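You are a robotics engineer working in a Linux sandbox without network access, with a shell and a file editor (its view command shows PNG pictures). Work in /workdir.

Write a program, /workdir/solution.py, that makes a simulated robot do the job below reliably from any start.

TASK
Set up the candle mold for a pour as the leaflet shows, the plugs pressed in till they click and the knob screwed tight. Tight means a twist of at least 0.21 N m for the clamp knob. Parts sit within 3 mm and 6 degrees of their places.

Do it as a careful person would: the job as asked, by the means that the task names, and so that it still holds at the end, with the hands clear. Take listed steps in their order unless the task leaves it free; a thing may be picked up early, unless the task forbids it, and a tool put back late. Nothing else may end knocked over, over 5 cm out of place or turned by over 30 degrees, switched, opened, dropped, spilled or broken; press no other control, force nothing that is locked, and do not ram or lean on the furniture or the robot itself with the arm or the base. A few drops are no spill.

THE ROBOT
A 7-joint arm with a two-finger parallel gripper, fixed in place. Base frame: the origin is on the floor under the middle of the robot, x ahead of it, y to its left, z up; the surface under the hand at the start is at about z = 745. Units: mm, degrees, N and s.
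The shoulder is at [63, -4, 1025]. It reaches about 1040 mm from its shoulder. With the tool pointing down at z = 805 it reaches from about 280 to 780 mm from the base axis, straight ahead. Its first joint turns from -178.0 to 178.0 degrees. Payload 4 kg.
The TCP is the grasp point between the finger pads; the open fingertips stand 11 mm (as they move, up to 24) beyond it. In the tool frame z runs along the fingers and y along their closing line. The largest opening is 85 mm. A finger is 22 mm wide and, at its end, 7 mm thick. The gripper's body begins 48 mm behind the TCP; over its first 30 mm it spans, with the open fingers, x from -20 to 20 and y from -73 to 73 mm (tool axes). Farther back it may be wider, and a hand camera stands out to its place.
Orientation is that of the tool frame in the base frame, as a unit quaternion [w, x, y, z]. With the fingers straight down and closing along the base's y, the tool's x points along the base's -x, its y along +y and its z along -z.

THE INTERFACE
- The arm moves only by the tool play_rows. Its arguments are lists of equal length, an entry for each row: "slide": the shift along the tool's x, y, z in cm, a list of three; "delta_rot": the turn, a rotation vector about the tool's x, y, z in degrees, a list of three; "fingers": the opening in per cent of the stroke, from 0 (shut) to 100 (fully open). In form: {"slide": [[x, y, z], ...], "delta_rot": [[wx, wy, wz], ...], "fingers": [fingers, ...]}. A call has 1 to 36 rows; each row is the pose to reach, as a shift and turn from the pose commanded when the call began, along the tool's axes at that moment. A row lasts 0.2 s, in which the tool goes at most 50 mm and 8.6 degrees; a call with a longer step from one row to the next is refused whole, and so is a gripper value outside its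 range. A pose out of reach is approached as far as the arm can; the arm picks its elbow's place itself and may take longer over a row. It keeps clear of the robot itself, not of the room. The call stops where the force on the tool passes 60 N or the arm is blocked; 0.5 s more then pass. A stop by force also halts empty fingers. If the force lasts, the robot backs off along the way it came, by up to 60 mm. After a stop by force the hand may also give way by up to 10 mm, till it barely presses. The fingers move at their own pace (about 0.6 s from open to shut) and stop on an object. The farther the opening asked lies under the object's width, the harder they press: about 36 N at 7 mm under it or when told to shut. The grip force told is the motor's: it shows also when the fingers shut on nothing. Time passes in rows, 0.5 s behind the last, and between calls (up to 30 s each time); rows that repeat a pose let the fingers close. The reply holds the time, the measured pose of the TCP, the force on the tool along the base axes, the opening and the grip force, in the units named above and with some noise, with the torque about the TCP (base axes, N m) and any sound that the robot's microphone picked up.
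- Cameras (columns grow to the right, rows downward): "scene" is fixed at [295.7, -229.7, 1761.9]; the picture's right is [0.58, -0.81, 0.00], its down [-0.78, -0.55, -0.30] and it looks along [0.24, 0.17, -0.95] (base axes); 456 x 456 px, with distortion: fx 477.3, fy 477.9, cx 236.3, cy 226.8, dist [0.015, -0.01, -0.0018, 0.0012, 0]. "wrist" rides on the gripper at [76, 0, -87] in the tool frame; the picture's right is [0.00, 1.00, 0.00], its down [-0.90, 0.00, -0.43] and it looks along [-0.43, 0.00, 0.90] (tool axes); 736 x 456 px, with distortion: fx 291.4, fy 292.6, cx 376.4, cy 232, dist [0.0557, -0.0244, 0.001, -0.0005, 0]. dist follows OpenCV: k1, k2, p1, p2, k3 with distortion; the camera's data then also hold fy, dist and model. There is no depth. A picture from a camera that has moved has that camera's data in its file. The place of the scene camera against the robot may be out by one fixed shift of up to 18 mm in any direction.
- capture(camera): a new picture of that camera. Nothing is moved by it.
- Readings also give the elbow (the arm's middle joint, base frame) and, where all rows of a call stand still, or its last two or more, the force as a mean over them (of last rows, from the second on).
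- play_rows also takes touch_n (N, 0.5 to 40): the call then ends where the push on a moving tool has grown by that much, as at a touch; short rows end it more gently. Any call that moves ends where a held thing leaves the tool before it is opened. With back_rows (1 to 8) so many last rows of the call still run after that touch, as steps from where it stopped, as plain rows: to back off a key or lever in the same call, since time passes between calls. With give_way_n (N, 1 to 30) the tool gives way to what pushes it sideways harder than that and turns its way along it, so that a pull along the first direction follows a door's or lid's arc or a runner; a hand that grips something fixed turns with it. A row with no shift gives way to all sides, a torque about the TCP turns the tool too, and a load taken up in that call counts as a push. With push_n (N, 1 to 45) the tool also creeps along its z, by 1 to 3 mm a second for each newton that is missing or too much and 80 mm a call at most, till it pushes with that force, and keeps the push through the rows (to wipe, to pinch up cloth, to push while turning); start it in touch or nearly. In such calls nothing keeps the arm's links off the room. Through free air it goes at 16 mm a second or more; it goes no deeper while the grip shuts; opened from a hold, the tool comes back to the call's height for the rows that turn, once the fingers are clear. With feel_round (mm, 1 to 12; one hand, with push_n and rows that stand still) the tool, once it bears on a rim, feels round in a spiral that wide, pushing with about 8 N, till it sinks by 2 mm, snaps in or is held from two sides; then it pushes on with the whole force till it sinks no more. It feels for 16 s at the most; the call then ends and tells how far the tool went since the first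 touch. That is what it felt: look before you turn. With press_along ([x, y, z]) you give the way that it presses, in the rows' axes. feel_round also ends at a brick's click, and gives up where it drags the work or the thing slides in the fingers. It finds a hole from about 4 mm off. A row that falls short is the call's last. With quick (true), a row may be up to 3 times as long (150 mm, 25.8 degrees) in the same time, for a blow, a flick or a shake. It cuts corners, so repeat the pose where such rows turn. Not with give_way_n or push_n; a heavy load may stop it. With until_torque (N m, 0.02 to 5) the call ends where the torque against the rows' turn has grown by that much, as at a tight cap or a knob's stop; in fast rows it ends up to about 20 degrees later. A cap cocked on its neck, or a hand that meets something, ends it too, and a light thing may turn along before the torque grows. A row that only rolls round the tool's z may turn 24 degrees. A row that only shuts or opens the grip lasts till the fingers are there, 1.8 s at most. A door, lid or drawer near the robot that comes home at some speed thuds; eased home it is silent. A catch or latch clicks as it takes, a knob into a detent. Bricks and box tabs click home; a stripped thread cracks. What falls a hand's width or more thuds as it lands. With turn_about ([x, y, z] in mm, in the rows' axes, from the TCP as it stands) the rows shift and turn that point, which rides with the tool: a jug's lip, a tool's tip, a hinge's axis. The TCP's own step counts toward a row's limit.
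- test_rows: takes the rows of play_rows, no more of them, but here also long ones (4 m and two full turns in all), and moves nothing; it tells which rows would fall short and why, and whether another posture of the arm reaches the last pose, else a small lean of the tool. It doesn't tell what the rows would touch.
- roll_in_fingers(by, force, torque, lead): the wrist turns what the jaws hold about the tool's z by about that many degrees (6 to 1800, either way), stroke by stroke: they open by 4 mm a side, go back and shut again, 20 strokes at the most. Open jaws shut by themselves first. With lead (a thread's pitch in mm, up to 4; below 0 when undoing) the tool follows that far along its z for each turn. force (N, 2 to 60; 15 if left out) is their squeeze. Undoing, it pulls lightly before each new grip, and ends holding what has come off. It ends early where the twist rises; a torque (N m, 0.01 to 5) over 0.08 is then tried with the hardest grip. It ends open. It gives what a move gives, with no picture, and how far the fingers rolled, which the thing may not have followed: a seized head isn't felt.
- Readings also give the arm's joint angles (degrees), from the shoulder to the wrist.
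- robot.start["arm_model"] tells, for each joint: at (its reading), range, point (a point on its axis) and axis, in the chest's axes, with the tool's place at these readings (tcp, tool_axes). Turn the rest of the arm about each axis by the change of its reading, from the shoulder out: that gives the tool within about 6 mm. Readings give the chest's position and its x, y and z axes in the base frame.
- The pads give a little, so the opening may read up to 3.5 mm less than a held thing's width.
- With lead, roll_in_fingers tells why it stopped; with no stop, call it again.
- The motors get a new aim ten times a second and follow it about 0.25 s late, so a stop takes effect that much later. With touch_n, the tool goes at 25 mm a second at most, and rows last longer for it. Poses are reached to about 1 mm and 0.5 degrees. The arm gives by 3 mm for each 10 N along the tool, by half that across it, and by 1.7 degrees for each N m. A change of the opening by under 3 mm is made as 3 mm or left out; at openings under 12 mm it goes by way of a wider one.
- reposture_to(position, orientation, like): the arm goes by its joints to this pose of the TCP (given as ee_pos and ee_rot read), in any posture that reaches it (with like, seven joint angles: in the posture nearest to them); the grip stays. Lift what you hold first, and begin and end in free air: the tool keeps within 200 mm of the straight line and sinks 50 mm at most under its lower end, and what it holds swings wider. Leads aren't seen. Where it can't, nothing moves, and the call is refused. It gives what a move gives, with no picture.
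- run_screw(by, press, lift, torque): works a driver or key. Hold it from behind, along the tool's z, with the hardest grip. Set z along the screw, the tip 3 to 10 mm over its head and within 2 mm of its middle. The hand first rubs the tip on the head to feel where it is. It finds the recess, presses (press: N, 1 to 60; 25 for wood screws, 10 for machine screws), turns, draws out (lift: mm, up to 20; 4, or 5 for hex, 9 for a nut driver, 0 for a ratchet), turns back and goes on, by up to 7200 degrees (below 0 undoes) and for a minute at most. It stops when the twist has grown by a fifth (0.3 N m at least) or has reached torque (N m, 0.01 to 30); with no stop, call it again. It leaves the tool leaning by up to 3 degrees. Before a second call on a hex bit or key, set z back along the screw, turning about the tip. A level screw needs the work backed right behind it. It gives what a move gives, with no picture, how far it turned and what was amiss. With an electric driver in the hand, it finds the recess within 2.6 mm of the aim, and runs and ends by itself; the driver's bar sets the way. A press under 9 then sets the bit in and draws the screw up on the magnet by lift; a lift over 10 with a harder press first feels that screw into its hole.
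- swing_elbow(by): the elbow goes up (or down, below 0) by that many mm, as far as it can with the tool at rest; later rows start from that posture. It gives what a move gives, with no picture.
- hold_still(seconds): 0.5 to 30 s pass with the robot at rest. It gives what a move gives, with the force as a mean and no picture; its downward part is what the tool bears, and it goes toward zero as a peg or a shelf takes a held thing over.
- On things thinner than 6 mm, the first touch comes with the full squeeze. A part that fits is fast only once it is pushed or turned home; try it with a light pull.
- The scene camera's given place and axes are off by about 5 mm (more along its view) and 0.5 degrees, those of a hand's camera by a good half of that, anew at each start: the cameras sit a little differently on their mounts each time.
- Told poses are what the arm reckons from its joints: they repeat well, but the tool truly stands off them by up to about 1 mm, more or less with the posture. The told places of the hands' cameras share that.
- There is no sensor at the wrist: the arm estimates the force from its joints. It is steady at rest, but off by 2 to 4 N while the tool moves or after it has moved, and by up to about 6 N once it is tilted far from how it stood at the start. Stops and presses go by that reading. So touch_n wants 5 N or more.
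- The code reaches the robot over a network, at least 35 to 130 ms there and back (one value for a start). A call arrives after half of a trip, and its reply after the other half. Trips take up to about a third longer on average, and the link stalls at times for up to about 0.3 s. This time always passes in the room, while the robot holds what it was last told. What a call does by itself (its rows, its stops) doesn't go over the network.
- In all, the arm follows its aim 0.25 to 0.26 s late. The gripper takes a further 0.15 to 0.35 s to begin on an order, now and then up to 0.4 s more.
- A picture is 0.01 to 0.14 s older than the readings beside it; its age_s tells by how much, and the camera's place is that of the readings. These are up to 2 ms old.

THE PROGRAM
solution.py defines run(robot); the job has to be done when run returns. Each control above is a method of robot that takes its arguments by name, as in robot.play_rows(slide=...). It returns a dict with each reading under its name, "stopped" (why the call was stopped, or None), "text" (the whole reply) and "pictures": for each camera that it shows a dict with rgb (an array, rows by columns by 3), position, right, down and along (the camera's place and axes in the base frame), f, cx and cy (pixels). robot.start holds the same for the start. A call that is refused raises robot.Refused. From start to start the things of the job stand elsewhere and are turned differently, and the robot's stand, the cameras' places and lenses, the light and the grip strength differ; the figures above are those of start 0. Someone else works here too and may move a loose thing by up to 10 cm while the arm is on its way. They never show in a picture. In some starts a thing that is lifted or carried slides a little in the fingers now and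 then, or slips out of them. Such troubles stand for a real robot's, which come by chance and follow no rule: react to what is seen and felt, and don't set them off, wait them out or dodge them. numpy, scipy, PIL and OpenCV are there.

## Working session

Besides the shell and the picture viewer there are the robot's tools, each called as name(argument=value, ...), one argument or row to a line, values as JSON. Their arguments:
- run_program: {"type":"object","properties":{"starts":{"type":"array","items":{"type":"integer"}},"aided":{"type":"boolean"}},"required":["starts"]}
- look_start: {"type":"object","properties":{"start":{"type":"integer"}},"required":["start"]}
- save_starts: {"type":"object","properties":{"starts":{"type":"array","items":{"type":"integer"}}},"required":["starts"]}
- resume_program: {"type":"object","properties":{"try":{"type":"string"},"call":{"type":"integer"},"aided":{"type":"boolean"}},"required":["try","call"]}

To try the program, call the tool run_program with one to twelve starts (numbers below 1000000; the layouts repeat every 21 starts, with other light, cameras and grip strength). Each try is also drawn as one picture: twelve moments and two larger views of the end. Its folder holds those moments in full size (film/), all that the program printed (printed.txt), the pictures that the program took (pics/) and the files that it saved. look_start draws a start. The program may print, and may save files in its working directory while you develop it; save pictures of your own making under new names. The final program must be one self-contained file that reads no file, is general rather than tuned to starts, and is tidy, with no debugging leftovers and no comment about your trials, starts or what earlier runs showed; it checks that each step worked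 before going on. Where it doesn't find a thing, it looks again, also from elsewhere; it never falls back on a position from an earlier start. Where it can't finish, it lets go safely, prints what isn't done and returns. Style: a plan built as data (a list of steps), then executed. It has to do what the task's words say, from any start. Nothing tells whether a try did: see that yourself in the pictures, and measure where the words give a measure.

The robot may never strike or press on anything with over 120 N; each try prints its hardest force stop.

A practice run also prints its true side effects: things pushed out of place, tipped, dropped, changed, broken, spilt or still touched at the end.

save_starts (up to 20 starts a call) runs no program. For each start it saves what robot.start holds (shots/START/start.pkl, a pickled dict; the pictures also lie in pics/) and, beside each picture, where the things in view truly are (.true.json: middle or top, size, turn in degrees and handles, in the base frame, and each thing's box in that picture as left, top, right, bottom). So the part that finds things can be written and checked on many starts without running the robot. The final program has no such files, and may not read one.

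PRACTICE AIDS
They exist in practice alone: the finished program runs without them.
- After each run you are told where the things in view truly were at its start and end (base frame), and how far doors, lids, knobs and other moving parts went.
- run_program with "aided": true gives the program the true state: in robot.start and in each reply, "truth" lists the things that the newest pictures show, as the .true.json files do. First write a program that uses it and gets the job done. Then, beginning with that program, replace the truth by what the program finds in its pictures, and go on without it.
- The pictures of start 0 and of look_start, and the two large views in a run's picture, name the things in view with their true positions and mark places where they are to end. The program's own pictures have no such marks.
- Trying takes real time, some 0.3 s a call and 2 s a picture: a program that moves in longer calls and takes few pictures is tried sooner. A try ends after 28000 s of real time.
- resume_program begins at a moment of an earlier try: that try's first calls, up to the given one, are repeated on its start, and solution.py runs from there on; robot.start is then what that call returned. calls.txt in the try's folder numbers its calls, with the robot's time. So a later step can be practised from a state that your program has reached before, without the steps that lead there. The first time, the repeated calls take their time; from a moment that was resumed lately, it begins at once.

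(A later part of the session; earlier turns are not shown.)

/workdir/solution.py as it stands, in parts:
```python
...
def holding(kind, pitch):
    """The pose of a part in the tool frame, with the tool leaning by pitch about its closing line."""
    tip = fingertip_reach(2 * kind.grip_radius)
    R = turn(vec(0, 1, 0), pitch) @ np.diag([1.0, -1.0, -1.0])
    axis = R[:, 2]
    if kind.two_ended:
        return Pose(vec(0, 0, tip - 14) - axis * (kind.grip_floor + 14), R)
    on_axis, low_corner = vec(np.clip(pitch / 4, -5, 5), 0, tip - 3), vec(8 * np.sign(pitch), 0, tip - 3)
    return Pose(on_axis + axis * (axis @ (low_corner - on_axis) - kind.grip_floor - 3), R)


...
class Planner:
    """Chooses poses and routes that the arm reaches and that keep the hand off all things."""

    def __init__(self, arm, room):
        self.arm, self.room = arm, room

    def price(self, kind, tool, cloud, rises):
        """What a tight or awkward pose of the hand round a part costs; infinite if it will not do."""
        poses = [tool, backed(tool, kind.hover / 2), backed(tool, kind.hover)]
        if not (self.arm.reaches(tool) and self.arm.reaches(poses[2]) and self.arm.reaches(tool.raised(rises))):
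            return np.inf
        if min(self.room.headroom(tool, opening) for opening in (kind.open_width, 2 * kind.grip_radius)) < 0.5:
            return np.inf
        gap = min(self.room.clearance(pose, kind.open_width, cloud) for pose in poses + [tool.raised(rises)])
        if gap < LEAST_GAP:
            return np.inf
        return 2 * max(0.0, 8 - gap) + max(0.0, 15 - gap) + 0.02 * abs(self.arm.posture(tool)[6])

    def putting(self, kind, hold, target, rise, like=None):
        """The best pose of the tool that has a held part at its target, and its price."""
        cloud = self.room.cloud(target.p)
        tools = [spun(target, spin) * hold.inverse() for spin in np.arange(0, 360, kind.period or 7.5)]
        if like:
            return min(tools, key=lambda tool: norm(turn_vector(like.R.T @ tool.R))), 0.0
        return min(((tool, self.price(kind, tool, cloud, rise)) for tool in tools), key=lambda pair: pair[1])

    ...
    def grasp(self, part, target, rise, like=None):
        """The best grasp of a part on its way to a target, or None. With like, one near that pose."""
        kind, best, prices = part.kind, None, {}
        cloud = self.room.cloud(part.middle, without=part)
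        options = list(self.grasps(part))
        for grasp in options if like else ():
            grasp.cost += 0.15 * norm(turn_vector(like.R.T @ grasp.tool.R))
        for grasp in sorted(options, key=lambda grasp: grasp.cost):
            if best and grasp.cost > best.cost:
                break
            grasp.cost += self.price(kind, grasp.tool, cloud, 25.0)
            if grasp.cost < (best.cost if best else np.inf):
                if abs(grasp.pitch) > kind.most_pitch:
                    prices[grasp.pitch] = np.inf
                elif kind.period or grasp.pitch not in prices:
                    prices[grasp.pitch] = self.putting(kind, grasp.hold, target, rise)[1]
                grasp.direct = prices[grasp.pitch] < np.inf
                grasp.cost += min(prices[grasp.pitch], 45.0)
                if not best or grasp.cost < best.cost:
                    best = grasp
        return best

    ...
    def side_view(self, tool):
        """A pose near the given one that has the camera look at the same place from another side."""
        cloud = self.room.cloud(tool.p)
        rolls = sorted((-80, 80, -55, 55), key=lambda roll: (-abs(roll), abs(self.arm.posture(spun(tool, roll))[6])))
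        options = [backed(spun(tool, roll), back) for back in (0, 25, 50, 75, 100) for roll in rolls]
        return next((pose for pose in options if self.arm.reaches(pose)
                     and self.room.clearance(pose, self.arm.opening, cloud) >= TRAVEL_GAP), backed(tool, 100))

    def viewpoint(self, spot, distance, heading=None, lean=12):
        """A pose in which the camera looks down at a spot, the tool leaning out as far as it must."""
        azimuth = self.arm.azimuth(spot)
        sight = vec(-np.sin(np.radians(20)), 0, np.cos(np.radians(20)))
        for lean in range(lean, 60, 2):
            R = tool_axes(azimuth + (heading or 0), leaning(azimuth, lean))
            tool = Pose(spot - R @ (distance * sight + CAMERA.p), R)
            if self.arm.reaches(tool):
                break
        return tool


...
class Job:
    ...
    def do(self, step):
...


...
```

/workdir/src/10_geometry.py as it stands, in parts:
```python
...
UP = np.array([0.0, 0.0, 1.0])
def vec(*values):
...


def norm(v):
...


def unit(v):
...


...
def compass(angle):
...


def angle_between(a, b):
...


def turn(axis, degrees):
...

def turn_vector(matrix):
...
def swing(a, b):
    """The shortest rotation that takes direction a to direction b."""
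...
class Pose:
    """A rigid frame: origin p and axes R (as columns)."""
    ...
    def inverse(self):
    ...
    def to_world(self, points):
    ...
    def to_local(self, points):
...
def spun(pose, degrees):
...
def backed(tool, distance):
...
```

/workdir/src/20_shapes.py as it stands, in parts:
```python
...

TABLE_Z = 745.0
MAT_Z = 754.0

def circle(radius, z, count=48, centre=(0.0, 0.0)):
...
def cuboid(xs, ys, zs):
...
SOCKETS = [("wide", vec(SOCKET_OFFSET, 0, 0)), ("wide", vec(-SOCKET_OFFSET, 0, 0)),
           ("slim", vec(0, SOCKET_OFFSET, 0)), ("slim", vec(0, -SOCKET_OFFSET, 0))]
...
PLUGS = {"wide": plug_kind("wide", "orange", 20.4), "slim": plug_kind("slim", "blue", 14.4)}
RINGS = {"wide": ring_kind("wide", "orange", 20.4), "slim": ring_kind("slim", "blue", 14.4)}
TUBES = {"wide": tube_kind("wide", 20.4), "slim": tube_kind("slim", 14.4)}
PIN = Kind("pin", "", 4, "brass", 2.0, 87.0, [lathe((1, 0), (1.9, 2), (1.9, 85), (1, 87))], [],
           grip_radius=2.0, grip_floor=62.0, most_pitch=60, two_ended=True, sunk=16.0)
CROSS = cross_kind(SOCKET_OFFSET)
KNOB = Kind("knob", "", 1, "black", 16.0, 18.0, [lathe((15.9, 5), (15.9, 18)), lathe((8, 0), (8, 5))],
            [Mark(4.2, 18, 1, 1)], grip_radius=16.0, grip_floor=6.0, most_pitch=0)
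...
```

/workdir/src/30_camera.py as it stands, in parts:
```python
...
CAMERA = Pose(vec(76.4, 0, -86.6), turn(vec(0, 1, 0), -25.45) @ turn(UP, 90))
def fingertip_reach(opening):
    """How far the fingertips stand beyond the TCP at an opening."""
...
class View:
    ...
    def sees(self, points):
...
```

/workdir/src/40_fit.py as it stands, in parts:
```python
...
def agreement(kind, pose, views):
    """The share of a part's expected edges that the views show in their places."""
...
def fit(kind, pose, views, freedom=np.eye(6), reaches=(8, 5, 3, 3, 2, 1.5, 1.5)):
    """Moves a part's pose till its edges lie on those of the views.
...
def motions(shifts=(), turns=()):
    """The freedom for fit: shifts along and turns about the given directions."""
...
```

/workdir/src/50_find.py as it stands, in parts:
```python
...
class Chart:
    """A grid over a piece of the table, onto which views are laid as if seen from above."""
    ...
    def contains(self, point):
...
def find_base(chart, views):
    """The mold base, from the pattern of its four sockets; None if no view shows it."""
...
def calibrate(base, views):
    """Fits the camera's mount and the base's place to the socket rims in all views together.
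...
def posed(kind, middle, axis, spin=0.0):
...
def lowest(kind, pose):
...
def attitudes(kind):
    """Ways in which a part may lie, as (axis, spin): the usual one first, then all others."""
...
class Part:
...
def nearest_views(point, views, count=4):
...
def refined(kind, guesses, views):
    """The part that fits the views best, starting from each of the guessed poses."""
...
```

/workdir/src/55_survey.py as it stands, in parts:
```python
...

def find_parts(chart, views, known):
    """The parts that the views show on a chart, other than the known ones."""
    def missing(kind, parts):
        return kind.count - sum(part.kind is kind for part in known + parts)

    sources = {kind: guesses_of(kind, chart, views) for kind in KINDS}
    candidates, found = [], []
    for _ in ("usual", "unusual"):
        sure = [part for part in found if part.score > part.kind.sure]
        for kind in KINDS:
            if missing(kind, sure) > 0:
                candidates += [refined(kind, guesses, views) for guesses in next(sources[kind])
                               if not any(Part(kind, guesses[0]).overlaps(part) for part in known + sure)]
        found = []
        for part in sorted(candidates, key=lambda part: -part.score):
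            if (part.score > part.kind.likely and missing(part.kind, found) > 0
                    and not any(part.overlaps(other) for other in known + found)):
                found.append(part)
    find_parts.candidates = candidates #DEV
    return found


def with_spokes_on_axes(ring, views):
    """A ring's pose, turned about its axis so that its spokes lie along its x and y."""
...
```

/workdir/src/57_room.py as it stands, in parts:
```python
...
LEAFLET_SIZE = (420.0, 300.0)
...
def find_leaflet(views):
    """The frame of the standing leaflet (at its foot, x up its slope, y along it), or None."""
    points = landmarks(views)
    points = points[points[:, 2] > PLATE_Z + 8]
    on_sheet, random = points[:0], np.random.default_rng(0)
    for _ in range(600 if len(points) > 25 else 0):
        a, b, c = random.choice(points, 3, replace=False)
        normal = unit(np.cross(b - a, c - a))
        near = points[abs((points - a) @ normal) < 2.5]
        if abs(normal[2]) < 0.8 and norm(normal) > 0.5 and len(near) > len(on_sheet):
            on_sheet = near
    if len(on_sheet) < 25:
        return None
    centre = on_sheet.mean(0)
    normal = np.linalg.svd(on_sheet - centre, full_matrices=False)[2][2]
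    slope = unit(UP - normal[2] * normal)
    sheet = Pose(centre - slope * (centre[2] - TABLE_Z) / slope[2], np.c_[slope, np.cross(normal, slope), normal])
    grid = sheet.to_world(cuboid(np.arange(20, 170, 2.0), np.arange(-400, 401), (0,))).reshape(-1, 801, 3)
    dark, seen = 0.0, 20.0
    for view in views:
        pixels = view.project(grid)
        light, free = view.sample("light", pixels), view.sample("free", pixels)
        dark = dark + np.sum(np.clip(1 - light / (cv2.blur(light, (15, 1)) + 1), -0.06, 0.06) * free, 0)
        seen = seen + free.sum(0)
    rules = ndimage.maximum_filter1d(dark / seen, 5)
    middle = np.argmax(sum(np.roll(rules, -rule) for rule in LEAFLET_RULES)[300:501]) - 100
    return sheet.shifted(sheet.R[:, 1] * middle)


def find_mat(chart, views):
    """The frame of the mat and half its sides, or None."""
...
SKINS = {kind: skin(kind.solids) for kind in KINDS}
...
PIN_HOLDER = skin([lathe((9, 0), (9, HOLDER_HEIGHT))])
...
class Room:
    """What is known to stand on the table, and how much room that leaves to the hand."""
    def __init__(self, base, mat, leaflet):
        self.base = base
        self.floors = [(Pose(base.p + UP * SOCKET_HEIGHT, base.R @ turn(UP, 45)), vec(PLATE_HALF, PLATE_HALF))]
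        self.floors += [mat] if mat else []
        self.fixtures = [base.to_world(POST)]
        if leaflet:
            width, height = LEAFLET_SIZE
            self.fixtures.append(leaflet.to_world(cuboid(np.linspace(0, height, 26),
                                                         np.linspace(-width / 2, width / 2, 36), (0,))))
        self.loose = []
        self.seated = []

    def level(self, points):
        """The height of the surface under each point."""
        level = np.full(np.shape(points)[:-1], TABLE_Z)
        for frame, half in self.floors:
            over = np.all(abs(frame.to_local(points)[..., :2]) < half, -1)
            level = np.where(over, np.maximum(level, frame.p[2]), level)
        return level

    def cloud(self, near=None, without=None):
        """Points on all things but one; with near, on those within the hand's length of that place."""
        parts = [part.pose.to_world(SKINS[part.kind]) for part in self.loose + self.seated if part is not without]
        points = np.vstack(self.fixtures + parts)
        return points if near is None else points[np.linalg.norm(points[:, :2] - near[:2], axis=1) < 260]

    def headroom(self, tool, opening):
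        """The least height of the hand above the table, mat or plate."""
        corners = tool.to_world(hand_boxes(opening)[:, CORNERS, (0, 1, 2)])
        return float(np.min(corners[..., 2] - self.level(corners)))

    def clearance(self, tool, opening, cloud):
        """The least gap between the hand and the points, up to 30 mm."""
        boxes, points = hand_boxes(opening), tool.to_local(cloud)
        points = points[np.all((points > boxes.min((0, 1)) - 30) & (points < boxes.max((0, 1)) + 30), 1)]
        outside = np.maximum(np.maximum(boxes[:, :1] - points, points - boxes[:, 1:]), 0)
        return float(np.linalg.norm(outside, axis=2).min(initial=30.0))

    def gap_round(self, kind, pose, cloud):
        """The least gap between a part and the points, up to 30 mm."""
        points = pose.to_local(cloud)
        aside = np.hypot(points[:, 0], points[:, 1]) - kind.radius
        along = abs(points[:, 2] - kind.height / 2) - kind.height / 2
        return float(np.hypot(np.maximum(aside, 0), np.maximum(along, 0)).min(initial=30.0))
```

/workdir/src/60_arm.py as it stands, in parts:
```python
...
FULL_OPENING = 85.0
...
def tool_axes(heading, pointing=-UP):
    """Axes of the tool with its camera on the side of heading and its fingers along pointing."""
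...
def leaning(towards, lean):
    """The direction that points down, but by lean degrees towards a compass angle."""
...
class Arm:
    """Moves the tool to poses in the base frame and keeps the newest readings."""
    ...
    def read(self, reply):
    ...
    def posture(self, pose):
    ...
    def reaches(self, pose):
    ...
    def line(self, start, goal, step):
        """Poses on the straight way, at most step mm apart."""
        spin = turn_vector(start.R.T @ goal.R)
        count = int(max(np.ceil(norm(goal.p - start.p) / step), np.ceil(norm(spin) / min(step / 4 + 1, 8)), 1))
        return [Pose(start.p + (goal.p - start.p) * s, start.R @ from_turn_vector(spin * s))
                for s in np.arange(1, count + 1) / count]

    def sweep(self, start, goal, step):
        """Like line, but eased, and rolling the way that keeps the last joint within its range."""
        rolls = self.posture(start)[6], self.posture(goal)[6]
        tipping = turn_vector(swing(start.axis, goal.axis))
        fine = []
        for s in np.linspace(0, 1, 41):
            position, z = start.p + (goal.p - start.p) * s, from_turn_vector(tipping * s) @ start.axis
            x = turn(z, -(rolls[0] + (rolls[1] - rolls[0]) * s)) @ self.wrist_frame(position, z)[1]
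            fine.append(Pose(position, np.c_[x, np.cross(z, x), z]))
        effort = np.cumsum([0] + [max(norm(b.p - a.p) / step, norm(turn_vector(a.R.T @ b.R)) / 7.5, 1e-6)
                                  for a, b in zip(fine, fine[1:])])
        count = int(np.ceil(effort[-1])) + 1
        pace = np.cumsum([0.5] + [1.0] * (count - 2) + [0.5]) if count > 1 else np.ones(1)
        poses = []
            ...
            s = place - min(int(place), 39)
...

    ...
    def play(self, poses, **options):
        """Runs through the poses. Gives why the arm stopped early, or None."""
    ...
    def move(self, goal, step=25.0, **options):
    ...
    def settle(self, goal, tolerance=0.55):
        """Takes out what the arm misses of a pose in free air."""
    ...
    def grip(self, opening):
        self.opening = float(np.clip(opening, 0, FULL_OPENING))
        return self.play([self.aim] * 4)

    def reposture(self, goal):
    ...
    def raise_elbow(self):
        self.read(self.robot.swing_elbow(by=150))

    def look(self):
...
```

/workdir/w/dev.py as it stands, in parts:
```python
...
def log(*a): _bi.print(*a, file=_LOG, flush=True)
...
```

```bash
cd /workdir && cat > src/70_plan.py <<'E'


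# ---------------------------------------------------------------- choosing how to take and put a part

LEAST_GAP = 3.0
TRAVEL_GAP = 16.0
UPRIGHT_PITCH = 52        # up to this pitch in the hand, a part can be stood on the table
PITCHES = [0] + [sign * pitch for pitch in (5, 10, 15, 20, 25, 30, 37, 45, 52, 60, 75, 90) for sign in (1, -1)]


def holding(kind, pitch):
    """The pose of a part in the tool frame, with the tool leaning by pitch about its closing line."""
    tip, side = fingertip_reach(2 * kind.grip_radius), np.sign(pitch)
    R = turn(vec(0, 1, 0), pitch) @ np.diag([1.0, -1.0, -1.0])
    axis = R[:, 2]
    if kind is PIN and abs(pitch) >= 45:
        corner = vec(-11 * side, 0, tip)
        return Pose(corner + 1.4 * side * R[:, 0] - axis * (kind.grip_floor + 12), R)
    if kind.two_ended:
        height = max(kind.grip_floor + 14 - abs(pitch) / 4, kind.height / 2)
        return Pose(vec(0, 0, tip - 14 + min(abs(pitch) / 9, 5)) - axis * height, R)
    on_axis, low_corner = vec(np.clip(pitch / 4, -5, 5), 0, tip - 3), vec(8 * side, 0, tip - 3)
    return Pose(on_axis + axis * (axis @ (low_corner - on_axis) - kind.grip_floor - 3), R)


def pitch_of(hold):
    return angle_between(hold.axis, -UP)


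@dataclass
class Grasp:
    tool: Pose
    hold: Pose            # the part in the tool frame
    pitch: float
    cost: float


class Planner:
    """Chooses poses and routes that the arm reaches and that keep the hand off all things."""

    def __init__(self, arm, room):
        self.arm, self.room = arm, room

    def price(self, kind, tool, cloud, rise):
        """What a tight or awkward pose of the hand round a part costs; infinite if it will not do."""
        poses = [tool, backed(tool, kind.hover), tool.raised(rise)]
        if not all(self.arm.reaches(pose) for pose in poses):
            return np.inf
        if min(self.room.headroom(tool, opening) for opening in (kind.open_width, 2 * kind.grip_radius)) < -0.5:
            return np.inf
        gap = min(self.room.clearance(pose, kind.open_width, cloud) for pose in poses + [backed(tool, kind.hover / 2)])
        if gap < LEAST_GAP:
            return np.inf
        return 2 * max(0.0, 8 - gap) + max(0.0, 15 - gap) + 0.02 * abs(self.arm.posture(tool)[6])

    def putting(self, kind, hold, target, rise):
        """The best pose of the tool that has a held part at its target, and its price."""
        if pitch_of(hold) > kind.most_pitch + 4:
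            return None, np.inf
        cloud = self.room.cloud(target.p)
        tools = [spun(target, spin) * hold.inverse() for spin in np.arange(0, 360, kind.period or 7.5)]
        return min(((tool, self.price(kind, tool, cloud, rise)) for tool in tools), key=lambda pair: pair[1])

    def grasps(self, part):
        kind = part.kind
        frames = [part.pose]
        if kind.two_ended:
            frames.append(posed(kind, part.middle, -part.pose.axis))
        holds = {pitch: holding(kind, pitch).inverse() for pitch in PITCHES
                 if kind.two_ended or abs(pitch) <= UPRIGHT_PITCH}
        for frame, spin in itertools.product(frames, np.arange(0, 360, 10.0)):
            turned = spun(frame, spin)
            for pitch, hold in holds.items():
                tool = turned * hold
                lean = angle_between(tool.axis, -UP)
                if lean < 60:
                    cost = 0.5 * abs(pitch) + 0.1 * lean + 20 * abs(tool.R[2, 1])
                    yield Grasp(tool, tool.inverse() * frame, pitch, cost)

    def grasp(self, part, target, rise, like=None):
        """The best grasp of a part on its way to a target, or None. With like, one near that pose."""
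        kind, best, prices = part.kind, None, {}
        cloud = self.room.cloud(part.middle, without=part)
        options = list(self.grasps(part))
        for grasp in options if like else ():
            grasp.cost += 0.15 * norm(turn_vector(like.R.T @ grasp.tool.R))
        for grasp in sorted(options, key=lambda grasp: grasp.cost):
            if best and grasp.cost > best.cost:
                break
            grasp.cost += self.price(kind, grasp.tool, cloud, 25.0)
            if grasp.cost < (best.cost if best else np.inf):
                if kind.period or grasp.pitch not in prices:
                    prices[grasp.pitch] = self.putting(kind, grasp.hold, target, rise)[1]
                grasp.cost += min(prices[grasp.pitch], 35.0 if abs(grasp.pitch) <= UPRIGHT_PITCH else 70.0)
                if not best or grasp.cost < best.cost:
                    best = grasp
        return best

    def parking(self, load):
        """A pose of the tool that sets a held part down where it is easy to take again, or None."""
        kind, room, here = load.kind, self.room, self.arm.pose.p
        lying = kind is PIN or pitch_of(load.pose) > UPRIGHT_PITCH + 4
        size = kind.height / 2 if lying else kind.radius
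        cloud, rim = room.cloud(), circle(size + 10, 0, 16)
        spots = []
        for spot in room.base.p + cuboid(np.arange(-260, 141, 20), np.arange(-400, 401, 20), (0,)):
            levels = room.level(spot + rim)
            free = np.linalg.norm(cloud[:, :2] - spot[:2], axis=1).min() - size
            if (levels.min() == levels.max() <= MAT_Z and free > 25 and spot[0] > 380
                    and 340 < norm((spot - self.arm.shoulder)[:2]) < 650):
                cost = norm((spot - here)[:2]) + 0.5 * norm(spot - room.base.p) + 6 * max(0, 60 - free)
                spots.append((cost, np.r_[spot[:2], levels[0]]))
        for _, spot in sorted(spots, key=lambda pair: pair[0])[:25]:
            if lying:
                upward = unit(-UP - load.pose.axis * (load.pose.axis @ -UP))
                rests = [Pose(spot + UP * kind.radius, np.c_[compass(a), compass(a + 90), UP]
                              @ np.array([load.pose.axis, np.cross(upward, load.pose.axis), upward]))
                         for a in range(0, 360, 15)]
                tools = [rest.shifted(-rest.R @ load.middle) for rest in rests]
            else:
                tools = [Pose(spot, turn(UP, spin)) * load.pose.inverse() for spin in range(0, 360, 15)]
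            prices = [self.price(kind, tool, cloud, 25.0) + 0.03 * norm(turn_vector(self.arm.pose.R.T @ tool.R))
                      for tool in tools]
            if min(prices) < 15:
                return tools[int(np.argmin(prices))]
        return None

    def lifted(self, pose, rise):
        """The pose raised, and drawn in toward the shoulder as far as the reach needs."""
        if rise < 1:
            return pose
        inward = -compass(self.arm.azimuth(pose.p))
        options = (pose.shifted(UP * rise + inward * distance) for distance in range(0, 100, 5))
        return next((option for option in options if self.arm.reaches(option)), pose.raised(rise))

    def is_clear(self, tool, cloud, load=None):
        room, opening = self.room, self.arm.opening
        if min(room.clearance(tool, opening, cloud), room.headroom(tool, opening)) < TRAVEL_GAP:
            return False
        return not load or room.gap_round(load.kind, tool * load.pose, cloud) >= TRAVEL_GAP - 5

    def route(self, goal, load=None):
        """Rows to a pose that pass no higher than the things on the way make necessary."""
        arm, cloud = self.arm, self.room.cloud()
        across = [arm.aim] + arm.sweep(arm.aim, goal, 30.0)
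        heights = np.array([tool.p[2] + next((rise for rise in range(0, 250, 10)
                                              if self.is_clear(self.lifted(tool, rise), cloud, load)), 250)
                            for tool in across])
        raised = heights > np.array([tool.p[2] for tool in across])
        apart = abs(np.arange(len(across))[:, None] - np.arange(len(across)))
        slopes = np.where(raised, heights - 25 * np.maximum(apart - 1, 0), -np.inf).max(1)
        heights = ndimage.grey_closing(np.maximum(heights, slopes), size=5, mode="nearest")
        corners = [self.lifted(tool, z - tool.p[2]) for tool, z in zip(across, heights)]
        rows = arm.line(arm.aim, corners[0], 25.0) if corners[0] is not arm.aim else []
        for a, b in zip(corners, corners[1:]):
            rows += arm.line(a, b, 42.0)
        return rows + arm.line(corners[-1], goal, 20.0) + [goal] * (corners[-1] is not across[-1])

    def side_view(self, tool):
        """A pose near the given one that has the camera look at the same place from another side."""
        cloud = self.room.cloud(tool.p)
        rolls = sorted((-70, 70, -50, 50), key=lambda roll: (-abs(roll), abs(self.arm.posture(spun(tool, roll))[6])))
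        options = (backed(spun(tool, roll), back) for back in (0, 25, 50, 75, 100) for roll in rolls)
        return next((pose for pose in options if self.arm.reaches(pose) and self.is_clear(pose, cloud)),
                    backed(tool, 100))

    def viewpoint(self, spot, distance):
        """A pose in which the camera looks down at a spot, the tool leaning out as far as it must."""
        azimuth = self.arm.azimuth(spot)
        sight = vec(-np.sin(np.radians(20)), 0, np.cos(np.radians(20)))
        for lean in range(12, 60, 2):
            R = tool_axes(azimuth, leaning(azimuth, lean))
            tool = Pose(spot - R @ (distance * sight + CAMERA.p), R)
            if self.arm.reaches(tool) and (not self.room or self.is_clear(tool, self.room.cloud(tool.p))):
                return tool
        return None
E
cat > src/80_job.py <<'E'


# ---------------------------------------------------------------- the plan

@dataclass(eq=False)
class Step:
    kind: Kind
    spot: np.ndarray      # where it goes, in the frame of the mold base
    seat: float           # the height of its underside above the plate when it is home
    entry: float          # how far above that it first meets what it goes into or onto
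    rest: float           # how far above that it comes to rest by itself
    finish: str = ""      # the method of Job that brings it home from there
    spin: float = 0.0

    @property
    def clear(self):
        """How far above its seat it is free of everything."""
        over_pin = self.kind.family == "tube"
        return (PIN_SEAT + PIN.height - self.seat if over_pin else self.entry) + 14


PIN_SEAT = 6.5
PLAN = ([Step(PLUGS[size], spot, 0.0, 5.0, 1.2, "press_till_click") for size, spot in SOCKETS]
        + [Step(PIN, spot, PIN_SEAT, 13.5, 0.0) for _, spot in SOCKETS]
        + [Step(TUBES[size], spot, 6.0, 14.0, 0.0) for size, spot in SOCKETS]
        + [Step(RINGS[size], spot, 70.2, 23.3, 0.0, spin=45) for size, spot in SOCKETS]
        + [Step(CROSS, vec(0, 0, 0), 86.1, 30.0, 0.0),
           Step(KNOB, vec(0, 0, 0), 101.8, 14.0, 7.5, "screw_tight")])

TRIES_PER_STEP = 7
PLUG_PUSH = 45.0
THREAD_PITCH = 1.25
KNOB_TORQUE = 0.32

# Spots to look at, from the mold base: the first round, and a wider one for what that one missed.
ROUNDS = ([(-110, y) for y in (-360, -120, 120, 360)] + [(130, y) for y in (360, 120, -120, -360)],
          [(170, y) for y in (-440, -240, 0, 240, 440)] + [(-170, y) for y in (440, 240, 0, -240, -440)])
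SOCKET_VIEWS = ((-135, 0), (-85, 22), (-30, -12), (30, 22), (85, -12), (135, 8))      # heading, lean


# ---------------------------------------------------------------- carrying it out

class Trouble(Exception):
    """Something did not go as planned."""


def centred(kind, hold):
    """A part's pose in the tool frame after the fingers have drawn it into their middle plane."""
    flat = vec(1, 0, 1)
    R = swing(hold.axis, hold.axis * flat) @ hold.R
    return Pose(kind.middle(hold) * flat - R[:, 2] * kind.height / 2, R)


def differ(kind, a, b, shift, degrees):
    """Whether two poses of a part lie farther apart than a shift or a tilt."""
    tilt = angle_between(a.axis, b.axis)
    return norm(kind.middle(a) - kind.middle(b)) > shift or min(tilt, 180 - tilt if kind.two_ended else tilt) > degrees


class Job:
    def __init__(self, robot):
        self.robot = robot
        self.arm = Arm(robot)
        self.planner = Planner(self.arm, None)
        self.room = None
        self.load = None          # the part in the hand, posed in the tool frame
        self.done = {}            # the part that each finished step has put in place

    # -- moving

    def expect(self, stop):
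        if stop:
            raise Trouble(stop)
        if self.load and self.arm.width < 2 * self.load.kind.grip_radius - min(5.0, self.load.kind.grip_radius * 1.7):
            raise Trouble(f"the {self.load.kind.name} is not in the fingers")

    def travel(self, goal):
        arm = self.arm
        if abs(arm.reply["joint angles"][2]) > 30:
            self.expect(arm.raise_elbow())
        self.expect(arm.play(self.planner.route(goal, self.load) if self.room else arm.sweep(arm.aim, goal, 40.0)))
        if norm(arm.pose.p - goal.p) > 5:
            raise Trouble("the arm fell short of its goal")

    def let_go(self):
        kind, self.load = self.load.kind, None
        self.expect(self.arm.grip(kind.open_width))
        self.expect(self.arm.move(backed(self.arm.aim, kind.hover), 18.0))

    # -- looking

    def views_from(self, poses):
        views = []
        for pose in filter(None, poses):
            self.travel(pose)
            views.append(self.arm.look())
        return views

    def views_of(self, spots, distance):
        self.arm.opening = FULL_OPENING
        return self.views_from(self.planner.viewpoint(np.r_[spot[:2], MAT_Z], distance) for spot in spots)

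    def chart(self, centre=None, half=None):
        """A chart of the table round a place, or of all of it."""
        base = self.room.base.p
        low, high = vec(TABLE_FRONT, base[1] - 560), vec(base[0] + 340, base[1] + 560)
        if centre is not None:
            centre = np.clip(centre[:2], low, high)
            low, high = np.maximum(low, centre - half), np.minimum(high, centre + half)
        return Chart(low, high, self.room)

    def survey(self):
        """Finds the mold base, sets the camera right by it, and finds all that stands round it."""
        arm, table = self.arm, Chart((TABLE_FRONT, -600), (950, 800))
        spots = [vec(600, y, MAT_Z) for y in (150, 350, -50, -250, 500)]
        arm.reposture(self.planner.viewpoint(spots[0], 380))
        for spot in spots:
            base = find_base(table, self.views_of([spot], 380))
            if not base:
                continue
            headings = [arm.azimuth(base.p) + heading for heading, _ in SOCKET_VIEWS]
            axes = [tool_axes(heading, leaning(heading, lean)) for heading, (_, lean) in zip(headings, SOCKET_VIEWS)]
            views = self.views_from(Pose(base.p - R[:, 2] * 185, R) for R in axes)
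            self.travel(backed(arm.aim, 50))
            views += self.views_of([base.p[:2] + offset for offset in ROUNDS[0]], 380)
            mount, base, miss = calibrate(base, views)
            m = CAMERA.inverse() * mount; log('mount', m.p, turn_vector(m.R), 'base', base.p, base.yaw, miss) #DEV
            if miss < 0.45:
                break
        else:
            raise Trouble("the mold base was not found")
        arm.mount = mount
        self.room = self.planner.room = Room(base, find_mat(table, views), find_leaflet(views))
        self.rescan(self.chart(), views)
        if not self.room.is_complete():
            self.rescan(self.chart(), views + self.views_of([base.p[:2] + offset for offset in ROUNDS[1]], 340))

    def rescan(self, chart, views):
        """Brings what is known of the parts on a chart up to date."""
        room, doubtful = self.room, []
        for step, part in list(self.done.items()):
            if room.in_sight(part, views) > 1 and self.is_on_top(step) and not self.sits(step, views):
                log('UNSEATED', step.kind.name, step.spot) #DEV
                room.seated.remove(self.done.pop(step))
        for part in list(room.loose):
            if chart.contains(part.middle) and room.in_sight(part, views) > 1:
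                seen = refined(part.kind, [part.pose], views)
                room.loose.remove(part)
                (room.loose if seen.score > seen.kind.sure else doubtful).append(seen)
        room.add(find_parts(chart, views, room, doubtful))
        log('rescan', len(room.loose), len(room.seated), '; '.join(f'{p.kind.name} {p.middle.round()} t{p.pose.tilt:.0f} {p.score:.2f}' for p in room.loose)) #DEV

    def search(self, near=None):
        """Looks for the parts that are not accounted for: near a place first, then everywhere."""
        base = self.room.base.p
        if near is not None:
            middle = vec(np.clip(near[0], 420, base[0] + 110), near[1])
            spots = [middle + offset for offset in ((-60, -80), (-60, 80), (60, 80), (60, -80))]
            self.rescan(self.chart(near, 240), self.views_of(spots, 310))
        for offsets in ROUNDS:
            if near is None or not self.room.is_complete():
                self.rescan(self.chart(), self.views_of([base[:2] + offset for offset in offsets], 340))
                near = base

    def review(self, views, without=None):
        """Checks that the loose parts in sight still lie where they did. Gives whether they all do."""
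        for part in self.room.loose:
            near = [view for view in views if norm(view.pose.p - part.middle) < 290 and self.room.in_sight(part, [view])]
            if near and part is not without:
                pose = fit(part.kind, part.pose, near, motions(np.eye(3)[:2]), (3, 2))
                if max(agreement(part.kind, pose, [view]) for view in near) < 0.3:
                    log('GONE', part.kind.name, part.middle, [round(agreement(part.kind, pose, [view]), 2) for view in near]) #DEV
                    self.room.loose.remove(part)
                    self.search(part.middle)
                    return False
        return True

    def target(self, step):
        base = self.room.base
        return spun(Pose(base.to_world(step.spot + UP * step.seat), base.R), step.spin)

    def is_on_top(self, step):
        later = PLAN[PLAN.index(step) + 1:]
        return not any(other in self.done and (norm(other.spot - step.spot) < 1 or other.kind is CROSS) for other in later)

    def sits(self, step, views):
        """Whether the views show the step's part in its place."""
        kind, target = step.kind, self.target(step)
        views = nearest_views(kind.middle(target), views)
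        if len(views) > 1:
            pose = refined(kind, [target], views).pose
        else:
            pose = fit(kind, target, views, motions(np.eye(3)[:2]), (4, 3, 2, 1.5))
        score = agreement(kind, pose, views)
        log(' sits', kind.name, len(views), kind.middle(pose) - kind.middle(target), round(pose.tilt, 1), round(score, 2)) #DEV
        return score > (kind.likely if len(views) > 1 else 0.5) and not differ(kind, pose, target, 2.5, 5.0)

    # -- taking

    def seen_closely(self, part, views):
        """The part as two close views show it, or None if it is not in both."""
        kind = part.kind
        seen = refined(kind, [part.pose], views)
        if seen.score < kind.sure and not kind.two_ended:
            ways = itertools.chain(*attitudes(kind))
            seen = refined(kind, [part.pose] + [posed(kind, part.middle, *way) for way in ways], views)
        log(' seen', seen.middle, 'moved', seen.middle - part.middle, 'tilt', round(seen.pose.tilt, 1), [round(agreement(kind, seen.pose, [v]), 2) for v in views]) #DEV
        if seen.score < kind.likely + 0.08 or min(agreement(kind, seen.pose, [view]) for view in views) < kind.likely - 0.05:
            return None
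        if kind.family == "ring":
            seen.pose = with_spokes_on_axes(seen, views)
        return seen

    def approach(self, step):
        """Brings the hand over a part for this step and looks at it closely. Gives the part and its grasp."""
        arm, room, kind, target = self.arm, self.room, step.kind, self.target(step)
        for _ in range(5):
            options = [(self.planner.grasp(part, target, step.clear), part) for part in room.loose if part.kind is kind]
            options = [(grasp, part) for grasp, part in options if grasp]
            if not options:
                break
            grasp, part = min(options, key=lambda option: option[0].cost + 60 * max(0, kind.sure - option[1].score))
            log('take', kind.name, part.middle, 'pitch', grasp.pitch, 'cost', round(grasp.cost, 1)) #DEV
            arm.opening = kind.open_width
            hover = backed(grasp.tool, kind.hover)
            views = self.views_from([self.planner.side_view(hover), hover])
            seen = self.seen_closely(part, views)
            if not seen:
                room.refute(part)
                self.search(part.middle)
                continue
            shifted = differ(kind, seen.pose, part.pose, 8.0, 12.0)
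            part.pose, part.score = seen.pose, seen.score
            if self.review(views, without=part) and not shifted:
                grasp = self.planner.grasp(part, target, step.clear, like=grasp.tool)
                if grasp:
                    return part, grasp
        self.search()
        raise Trouble(f"no {kind.name} was found that the hand can take")

    def take(self, part, grasp):
        arm, kind = self.arm, part.kind
        hover, on_floor = backed(grasp.tool, kind.hover), self.room.headroom(grasp.tool, 0) < 1.5 and kind is PIN
        if norm(hover.p - arm.aim.p) > 8 or norm(turn_vector(hover.R.T @ arm.aim.R)) > 12:
            self.travel(hover)
        self.expect(arm.move(backed(grasp.tool, kind.hover - 16), 12.0))
        arm.move(grasp.tool.raised(2.0 * on_floor), 5.0, touch_n=10)
        if norm(arm.pose.p - grasp.tool.p) > 4:
            raise Trouble(f"something is in the way of the fingers at the {kind.name}")
        if on_floor:
            arm.move(grasp.tool.raised(-6), 1.5, touch_n=6)
        arm.grip(2 * kind.grip_radius - 9)
        self.load = Part(kind, centred(kind, arm.pose.inverse() * grasp.tool * grasp.hold))
        log(' hold off', self.load.pose.p - grasp.hold.p, 'width', arm.width) #DEV
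        self.room.loose.remove(part)
        self.expect(None)
        self.expect(arm.move(arm.aim.raised(25), 9.0))

    def check_hold(self):
        """Looks at the part in the hand. Gives whether it lies as thought, and corrects that if not."""
        load, view = self.load, self.arm.look()
        kind, thought = load.kind, view.tool * load.pose
        if kind is PIN:
            return True
        x, y, z = view.tool.R.T
        freedom = motions([x, z], [y])
        poses = [fit(kind, thought, [view], freedom, (5, 3, 2, 1.5, 1.5))]
        if agreement(kind, poses[0], [view]) < kind.sure:
            for sink, pitch in itertools.product((0, 5, 10), (0, -12, 12)):
                guess = Pose(view.tool.p - UP * sink, turn(y, pitch) @ view.tool.R) * load.pose
                poses.append(fit(kind, guess, [view], freedom, (12, 8, 5, 3, 2, 1.5, 1.5)))
        scores = [agreement(kind, pose, [view]) - 0.05 * (pose is not poses[0]) for pose in poses]
        seen = poses[int(np.argmax(scores))]
        log(' in hand', view.tool.to_local(kind.middle(seen)) - load.middle, round(turn_vector(seen.R @ thought.R.T) @ y, 1), round(agreement(kind, thought, [view]), 2), round(scores[0], 2), round(max(scores), 2)) #DEV
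        if max(scores) < 0.35:
            raise Trouble(f"the {kind.name} is not seen in the hand")
        if not differ(kind, seen, thought, 2.0, 2.0 if kind.two_ended else 3.5):
            return True
        load.pose = view.tool.inverse() * seen
        return False

    # -- putting

    def park(self):
        """Sets the part in the hand down, to be taken anew."""
        arm, load = self.arm, self.load
        tool = self.planner.parking(load)
        if not tool:
            raise Trouble(f"there is no room to set the {load.kind.name} down")
        log('park', load.kind.name, tool.p) #DEV
        self.travel(tool.raised(22))
        arm.move(tool.raised(-8), 3.0, touch_n=6)
        self.room.loose.append(Part(load.kind, arm.pose * load.pose))
        self.let_go()

    def line_up(self, step):
        """Brings the held part over its place. Gives the tool's pose for its seat, or None if there is none."""
        for _ in range(3):
            put, price = self.planner.putting(step.kind, self.load.pose, self.target(step), step.clear)
            if price == np.inf:
                return None
            self.travel(put.raised(step.clear))
            if self.check_hold():
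                return put
        return None

    def lower(self, step, put, feeling):
        """Lowers the held part onto its place. Gives whether it went down as far as it should."""
        arm = self.arm
        self.expect(arm.move(put.raised(step.entry + 4), 14.0))
        arm.settle(put.raised(step.entry + 4))
        deepest = arm.aim.raised(step.rest - step.entry - 12)
        arm.move(deepest, 2.5, touch_n=8)
        self.expect(None)
        log(' touched at', arm.pose.p - put.p) #DEV
        if feeling and arm.pose.p[2] - put.p[2] > step.rest + 2.5:
            arm.play([arm.aim] * 10, push_n=10, feel_round=5, press_along=(-UP @ arm.aim.R).tolist())
            self.expect(None)
            log(' felt to', arm.pose.p - put.p) #DEV
        return arm.pose.p[2] - put.p[2] < step.rest + (8.0 if step.kind is PIN else 2.5)

    def press_till_click(self, step):
        arm = self.arm
        arm.play([arm.aim] * 12, push_n=PLUG_PUSH)
        heard = arm.heard()
        for _ in range(4):
            if "snap" in heard or arm.force[2] > PLUG_PUSH + 9:
                break
            arm.play([arm.aim.raised(-1.2)] * 3)
            heard += arm.heard()
        arm.move(Pose(arm.pose.p, arm.aim.R), 5.0)
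        return "snap" in heard

    def screw_tight(self, step):
        arm, top = self.arm, self.arm.pose.p[2]
        for _ in range(8):
            stop = arm.roll(by=1800, force=15, torque=KNOB_TORQUE, lead=THREAD_PITCH)
            log(' rolled down', top - arm.pose.p[2]) #DEV
            if stop or top - arm.pose.p[2] > step.rest + 6:
                break
        return "torque" in (stop or "")

    def place(self, step):
        """Puts the held part in its place, or sets it down if it is held the wrong way for that."""
        arm = self.arm
        for attempt in range(3):
            put = self.line_up(step)
            if not put:
                return self.park()
            if self.lower(step, put, feeling=attempt > 0):
                break
            self.expect(arm.move(put.raised(step.clear), 10.0))
        else:
            return self.park()
        finished = getattr(self, step.finish)(step) if step.finish else True
        self.let_go()
        part = Part(step.kind, self.target(step))
        self.room.seated.append(part)
        views = [arm.look()]
        if not self.sits(step, views):
            views += self.views_from([self.planner.side_view(arm.aim)])
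            finished &= self.sits(step, views)
        if not finished:
            self.room.seated.remove(part)
            self.room.loose.append(part)
            raise Trouble(f"the {step.kind.name} did not go home")
        self.done[step] = part
        self.review(views)

    def recover(self):
        """Gets the hand empty and free, and finds out where things are now."""
        arm, where = self.arm, self.arm.pose.p
        if self.load:
            try:
                self.expect(None)
                self.expect(arm.move(arm.aim.raised(25), 9.0))
                self.park()
            except Trouble:
                self.let_go()
        else:
            arm.move(backed(arm.aim, 25), 9.0)
        self.search(where)

    def carry_out(self, plan):
        tries = dict.fromkeys(plan, 0)
        while pending := [step for step in plan if step not in self.done]:
            step = pending[0]
            tries[step] += 1
            if tries[step] > TRIES_PER_STEP:
                return
            log('STEP', step.kind.name, step.spot, 'calls', self.robot.n, 'time', self.arm.reply['time']) #DEV
            try:
                self.take(*self.approach(step))
                self.place(step)
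            except Trouble as trouble:
                print(f"{step.kind.name}: {trouble}")
                log('TROUBLE', trouble) #DEV
                self.recover()


def run(robot):
    job = Job(robot)
    job.survey()
    job.carry_out(PLAN)
    job.views_of([job.room.base.p], 300)
    print("done", len(job.done))
E
python3 - <<'E'
s=open('/workdir/src/55_survey.py').read()
s=s.replace('''def find_parts(chart, views, known):
    """The parts that the views show on a chart, other than the known ones."""
''','''def find_parts(chart, views, room, doubtful):
    """The parts that the views show on a chart, other than those known to be in the room.

    The doubtful parts compete with what is newly found.
    """
''').replace('''    sources = {kind''','''    known = room.loose + room.seated
    sources = {kind''').replace("candidates, found = [], []","candidates, found = list(doubtful), []")
s=s.replace("missing(part.kind, found) > 0\n","missing(part.kind, found) > 0 and room.admits(part)\n")
open('/workdir/src/55_survey.py','w').write(s)
s=open('/workdir/src/57_room.py').read()
s=s.replace('''        self.base = base
''','''        self.base, self.leaflet = base, leaflet
''').replace('''        self.seated = []
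''','''        self.seated = []
        self.refuted = []

    def is_complete(self):
        return sum(part.score > part.kind.likely + 0.08 for part in self.loose + self.seated) == len(PLAN)

    def admits(self, part):
        """Whether a part could really be where it was found."""
        if self.leaflet:
            _, along, off = self.leaflet.to_local(part.middle)
            if abs(along) < LEAFLET_SIZE[0] / 2 and off < min(part.kind.radius, 10):
                return False
        return part.score > part.kind.sure or not any(
            other.kind is part.kind and norm(other.middle - part.middle) < 10 for other in self.refuted)

    def add(self, parts):
        self.loose += parts
        self.fixtures += [PIN_HOLDER + np.r_[part.pose.p[:2], MAT_Z] for part in parts
                          if part.kind is PIN and part.pose.tilt < 10 and self.level(part.pose.p) <= MAT_Z]

    def refute(self, part):
        self.loose.remove(part)
        self.refuted.append(part)

    def in_sight(self, part, views):
        """In how many of the views the top of a part is hidden neither by the hand nor by other parts."""
        top = part.middle + UP * (part.middle[2] - lowest(part.kind, part.pose))
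        cloud = self.cloud(top, without=part) - top
        cloud, count = cloud[cloud[:, 2] > 12], 0
        for view in views:
            sight = unit(view.pose.p - top)
            if view.sees(np.array([top, part.middle])).all():
                count += np.linalg.norm(np.cross(cloud, sight), axis=1).min(initial=99) > 6
        return count
''').replace('''    slope = unit(UP - normal[2] * normal)''','''    normal *= np.sign(normal[2])
    slope = unit(UP - normal[2] * normal)''')
s=s.replace('''        """The least gap between a part and the points, up to 30 mm."""''','''        """The least gap between a part and the points or the table, up to 30 mm."""''')
s=s.replace('''        return float(np.hypot(np.maximum(aside, 0), np.maximum(along, 0)).min(initial=30.0))''','''        surface = pose.to_world(SKINS[kind])
        gap = min(float(np.min(surface[:, 2] - self.level(surface))), 30.0)
        return float(np.hypot(np.maximum(aside, 0), np.maximum(along, 0)).min(initial=gap))''')
open('/workdir/src/57_room.py','w').write(s)
s=open('/workdir/src/60_arm.py').read()
s=s.replace('''        self.read(self.robot.swing_elbow(by=150))
''','''        return self.read(self.robot.swing_elbow(by=150))["stopped"]

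    def roll(self, **how):
        stop = self.read(self.robot.roll_in_fingers(**how))["stopped"]
        self.aim, self.opening = self.pose, self.width
        return stop

    def heard(self):
        return "".join(line for line in self.reply["text"].splitlines() if line.startswith("heard"))
''').replace("min(step / 4 + 1, 8)","min(step / 4 + 1, 8.2)").replace("/ 7.5, 1e-6)","/ 8.0, 1e-6)")
s=s.replace("        return self.play([self.aim] * 4)","        return self.play([self.aim] * 2)")
open('/workdir/src/60_arm.py','w').write(s)
s=open('/workdir/src/20_shapes.py').read()
s=s.replace("TABLE_Z = 745.0\n","TABLE_FRONT = 270.0\nTABLE_Z = 745.0\n")
open('/workdir/src/20_shapes.py','w').write(s)
E
grep -n "heard\|swing_elbow" runs/009_start0/log.txt | sed -E 's/ t=.*J=/ J=/' | head -8; grep -A1 -B3 "hold off" runs/009_start0/log.txt | sed -E 's/ p=.*w=/ w=/' | cut -c1-80 | head -24
```

```text
64:  #40 swing_elbow 0 {'by': 150} J=[33, 52, -8, 71, 6, 67, -5] out of reach, approached as far as the arm can: row 1
72:  #46 play_rows 12 {'push_n': 45, 'press_along': [0.16752228711309408, -0.002560407538898645, 0.9858649641982581]} J=[7, 55, 1, 66, -3, 68, -10] mean force: [-12.47, -1.43, 36.16] | heard: snap
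104:  #69 play_rows 12 {'push_n': 45, 'press_along': [-0.17653450943282112, -0.002539583169060813, 0.9842911751593839]} J=[0, 37, 0, 110, 2, 23, -5] mean force: [-12.01, 1.77, 36.91] | heard: snap
135:  #91 play_rows 12 {'push_n': 45, 'press_along': [-0.17647085187024822, -0.004294281732139405, 0.9842964988176042]} J=[10, 37, 0, 108, 3, 24, -10] mean force: [-10.02, -0.67, 36.92] | heard: snap
165:  #112 play_rows 12 {'push_n': 45, 'press_along': [0.1711702925445966, -0.0010370306357750103, 0.9852409124258175]} J=[4, 50, 17, 81, -29, 55, -68] mean force: [-10.44, 0.67, 36.59] | heard: snap
225:  #155 swing_elbow 0 {'by': 150} J=[8, 31, 13, 91, -8, 59, -68] out of reach, approached as far as the arm can: row 1
252:  #174 swing_elbow 0 {'by': 150} J=[-6, 34, -24, 88, 15, 61, 56] out of reach, approached as far as the arm can: row 1
287:  #198 swing_elbow 0 {'by': 150} J=[15, 55, -22, 53, 18, 75, 67] out of reach, approached as far as the arm can: row 1
  #36 play_rows 1  t=82.2 w=54.0 g=0.1 J=[24, 55, -27, 68, 22, 72, -15] 
  #37 play_rows 8 {'touch_n': 10} t=84.3 w=54.0 g=0.1 J=[24, 57, -26, 70, 22, 68
  #38 play_rows 4  t=86.3 w=37.3 g=22.7 J=[24, 57, -26, 71, 22, 67, -16] mean fo
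 hold off [-0.3   0.26  0.45] width 37.3
  #39 play_rows 4  t=87.6 w=37.3 g=22.0 J=[24, 55, -26, 70, 22, 69, -15] 
--
  #58 play_rows 1  t=121.7 w=54.3 g=0.1 J=[12, 43, -7, 89, 6, 38, -2] 
  #59 play_rows 8 {'touch_n': 10} t=123.8 w=54.3 g=0.1 J=[13, 47, -7, 88, 7, 35,
  #60 play_rows 4  t=126.1 w=37.5 g=20.8 J=[13, 47, -7, 88, 7, 35, -2] mean forc
 hold off [-0.79  0.48  0.35] width 37.5
  #61 play_rows 4  t=127.4 w=37.5 g=21.0 J=[12, 45, -7, 88, 6, 38, -2] 
--
  #81 play_rows 1  t=164.3 w=42.1 g=0.1 J=[11, 57, -3, 57, 3, 56, -4] 
  #82 play_rows 8 {'touch_n': 10} t=166.4 w=42.1 g=0.0 J=[12, 60, -3, 57, 3, 53,
  #83 play_rows 4  t=168.2 w=25.9 g=25.4 J=[11, 60, -3, 57, 3, 53, -4] mean forc
 hold off [0.17 0.14 0.39] width 25.9
  #84 play_rows 4  t=169.5 w=25.9 g=26.1 J=[11, 59, -3, 56, 3, 56, -4] 
--
  #103 play_rows 1  t=201.3 w=42.1 g=0.1 J=[-9, 34, 1, 112, 0, 44, 4] 
  #104 play_rows 8 {'touch_n': 10} t=203.5 w=42.1 g=0.0 J=[-9, 38, 1, 114, 0, 38
  #105 play_rows 4  t=205.8 w=26.5 g=22.1 J=[-9, 37, 1, 114, 0, 38, 5] mean forc
 hold off [ 0.2   1.29 -0.1 ] width 26.5
  #106 play_rows 4  t=207.1 w=26.5 g=22.2 J=[-9, 34, 1, 114, 0, 42, 5] 
--
```

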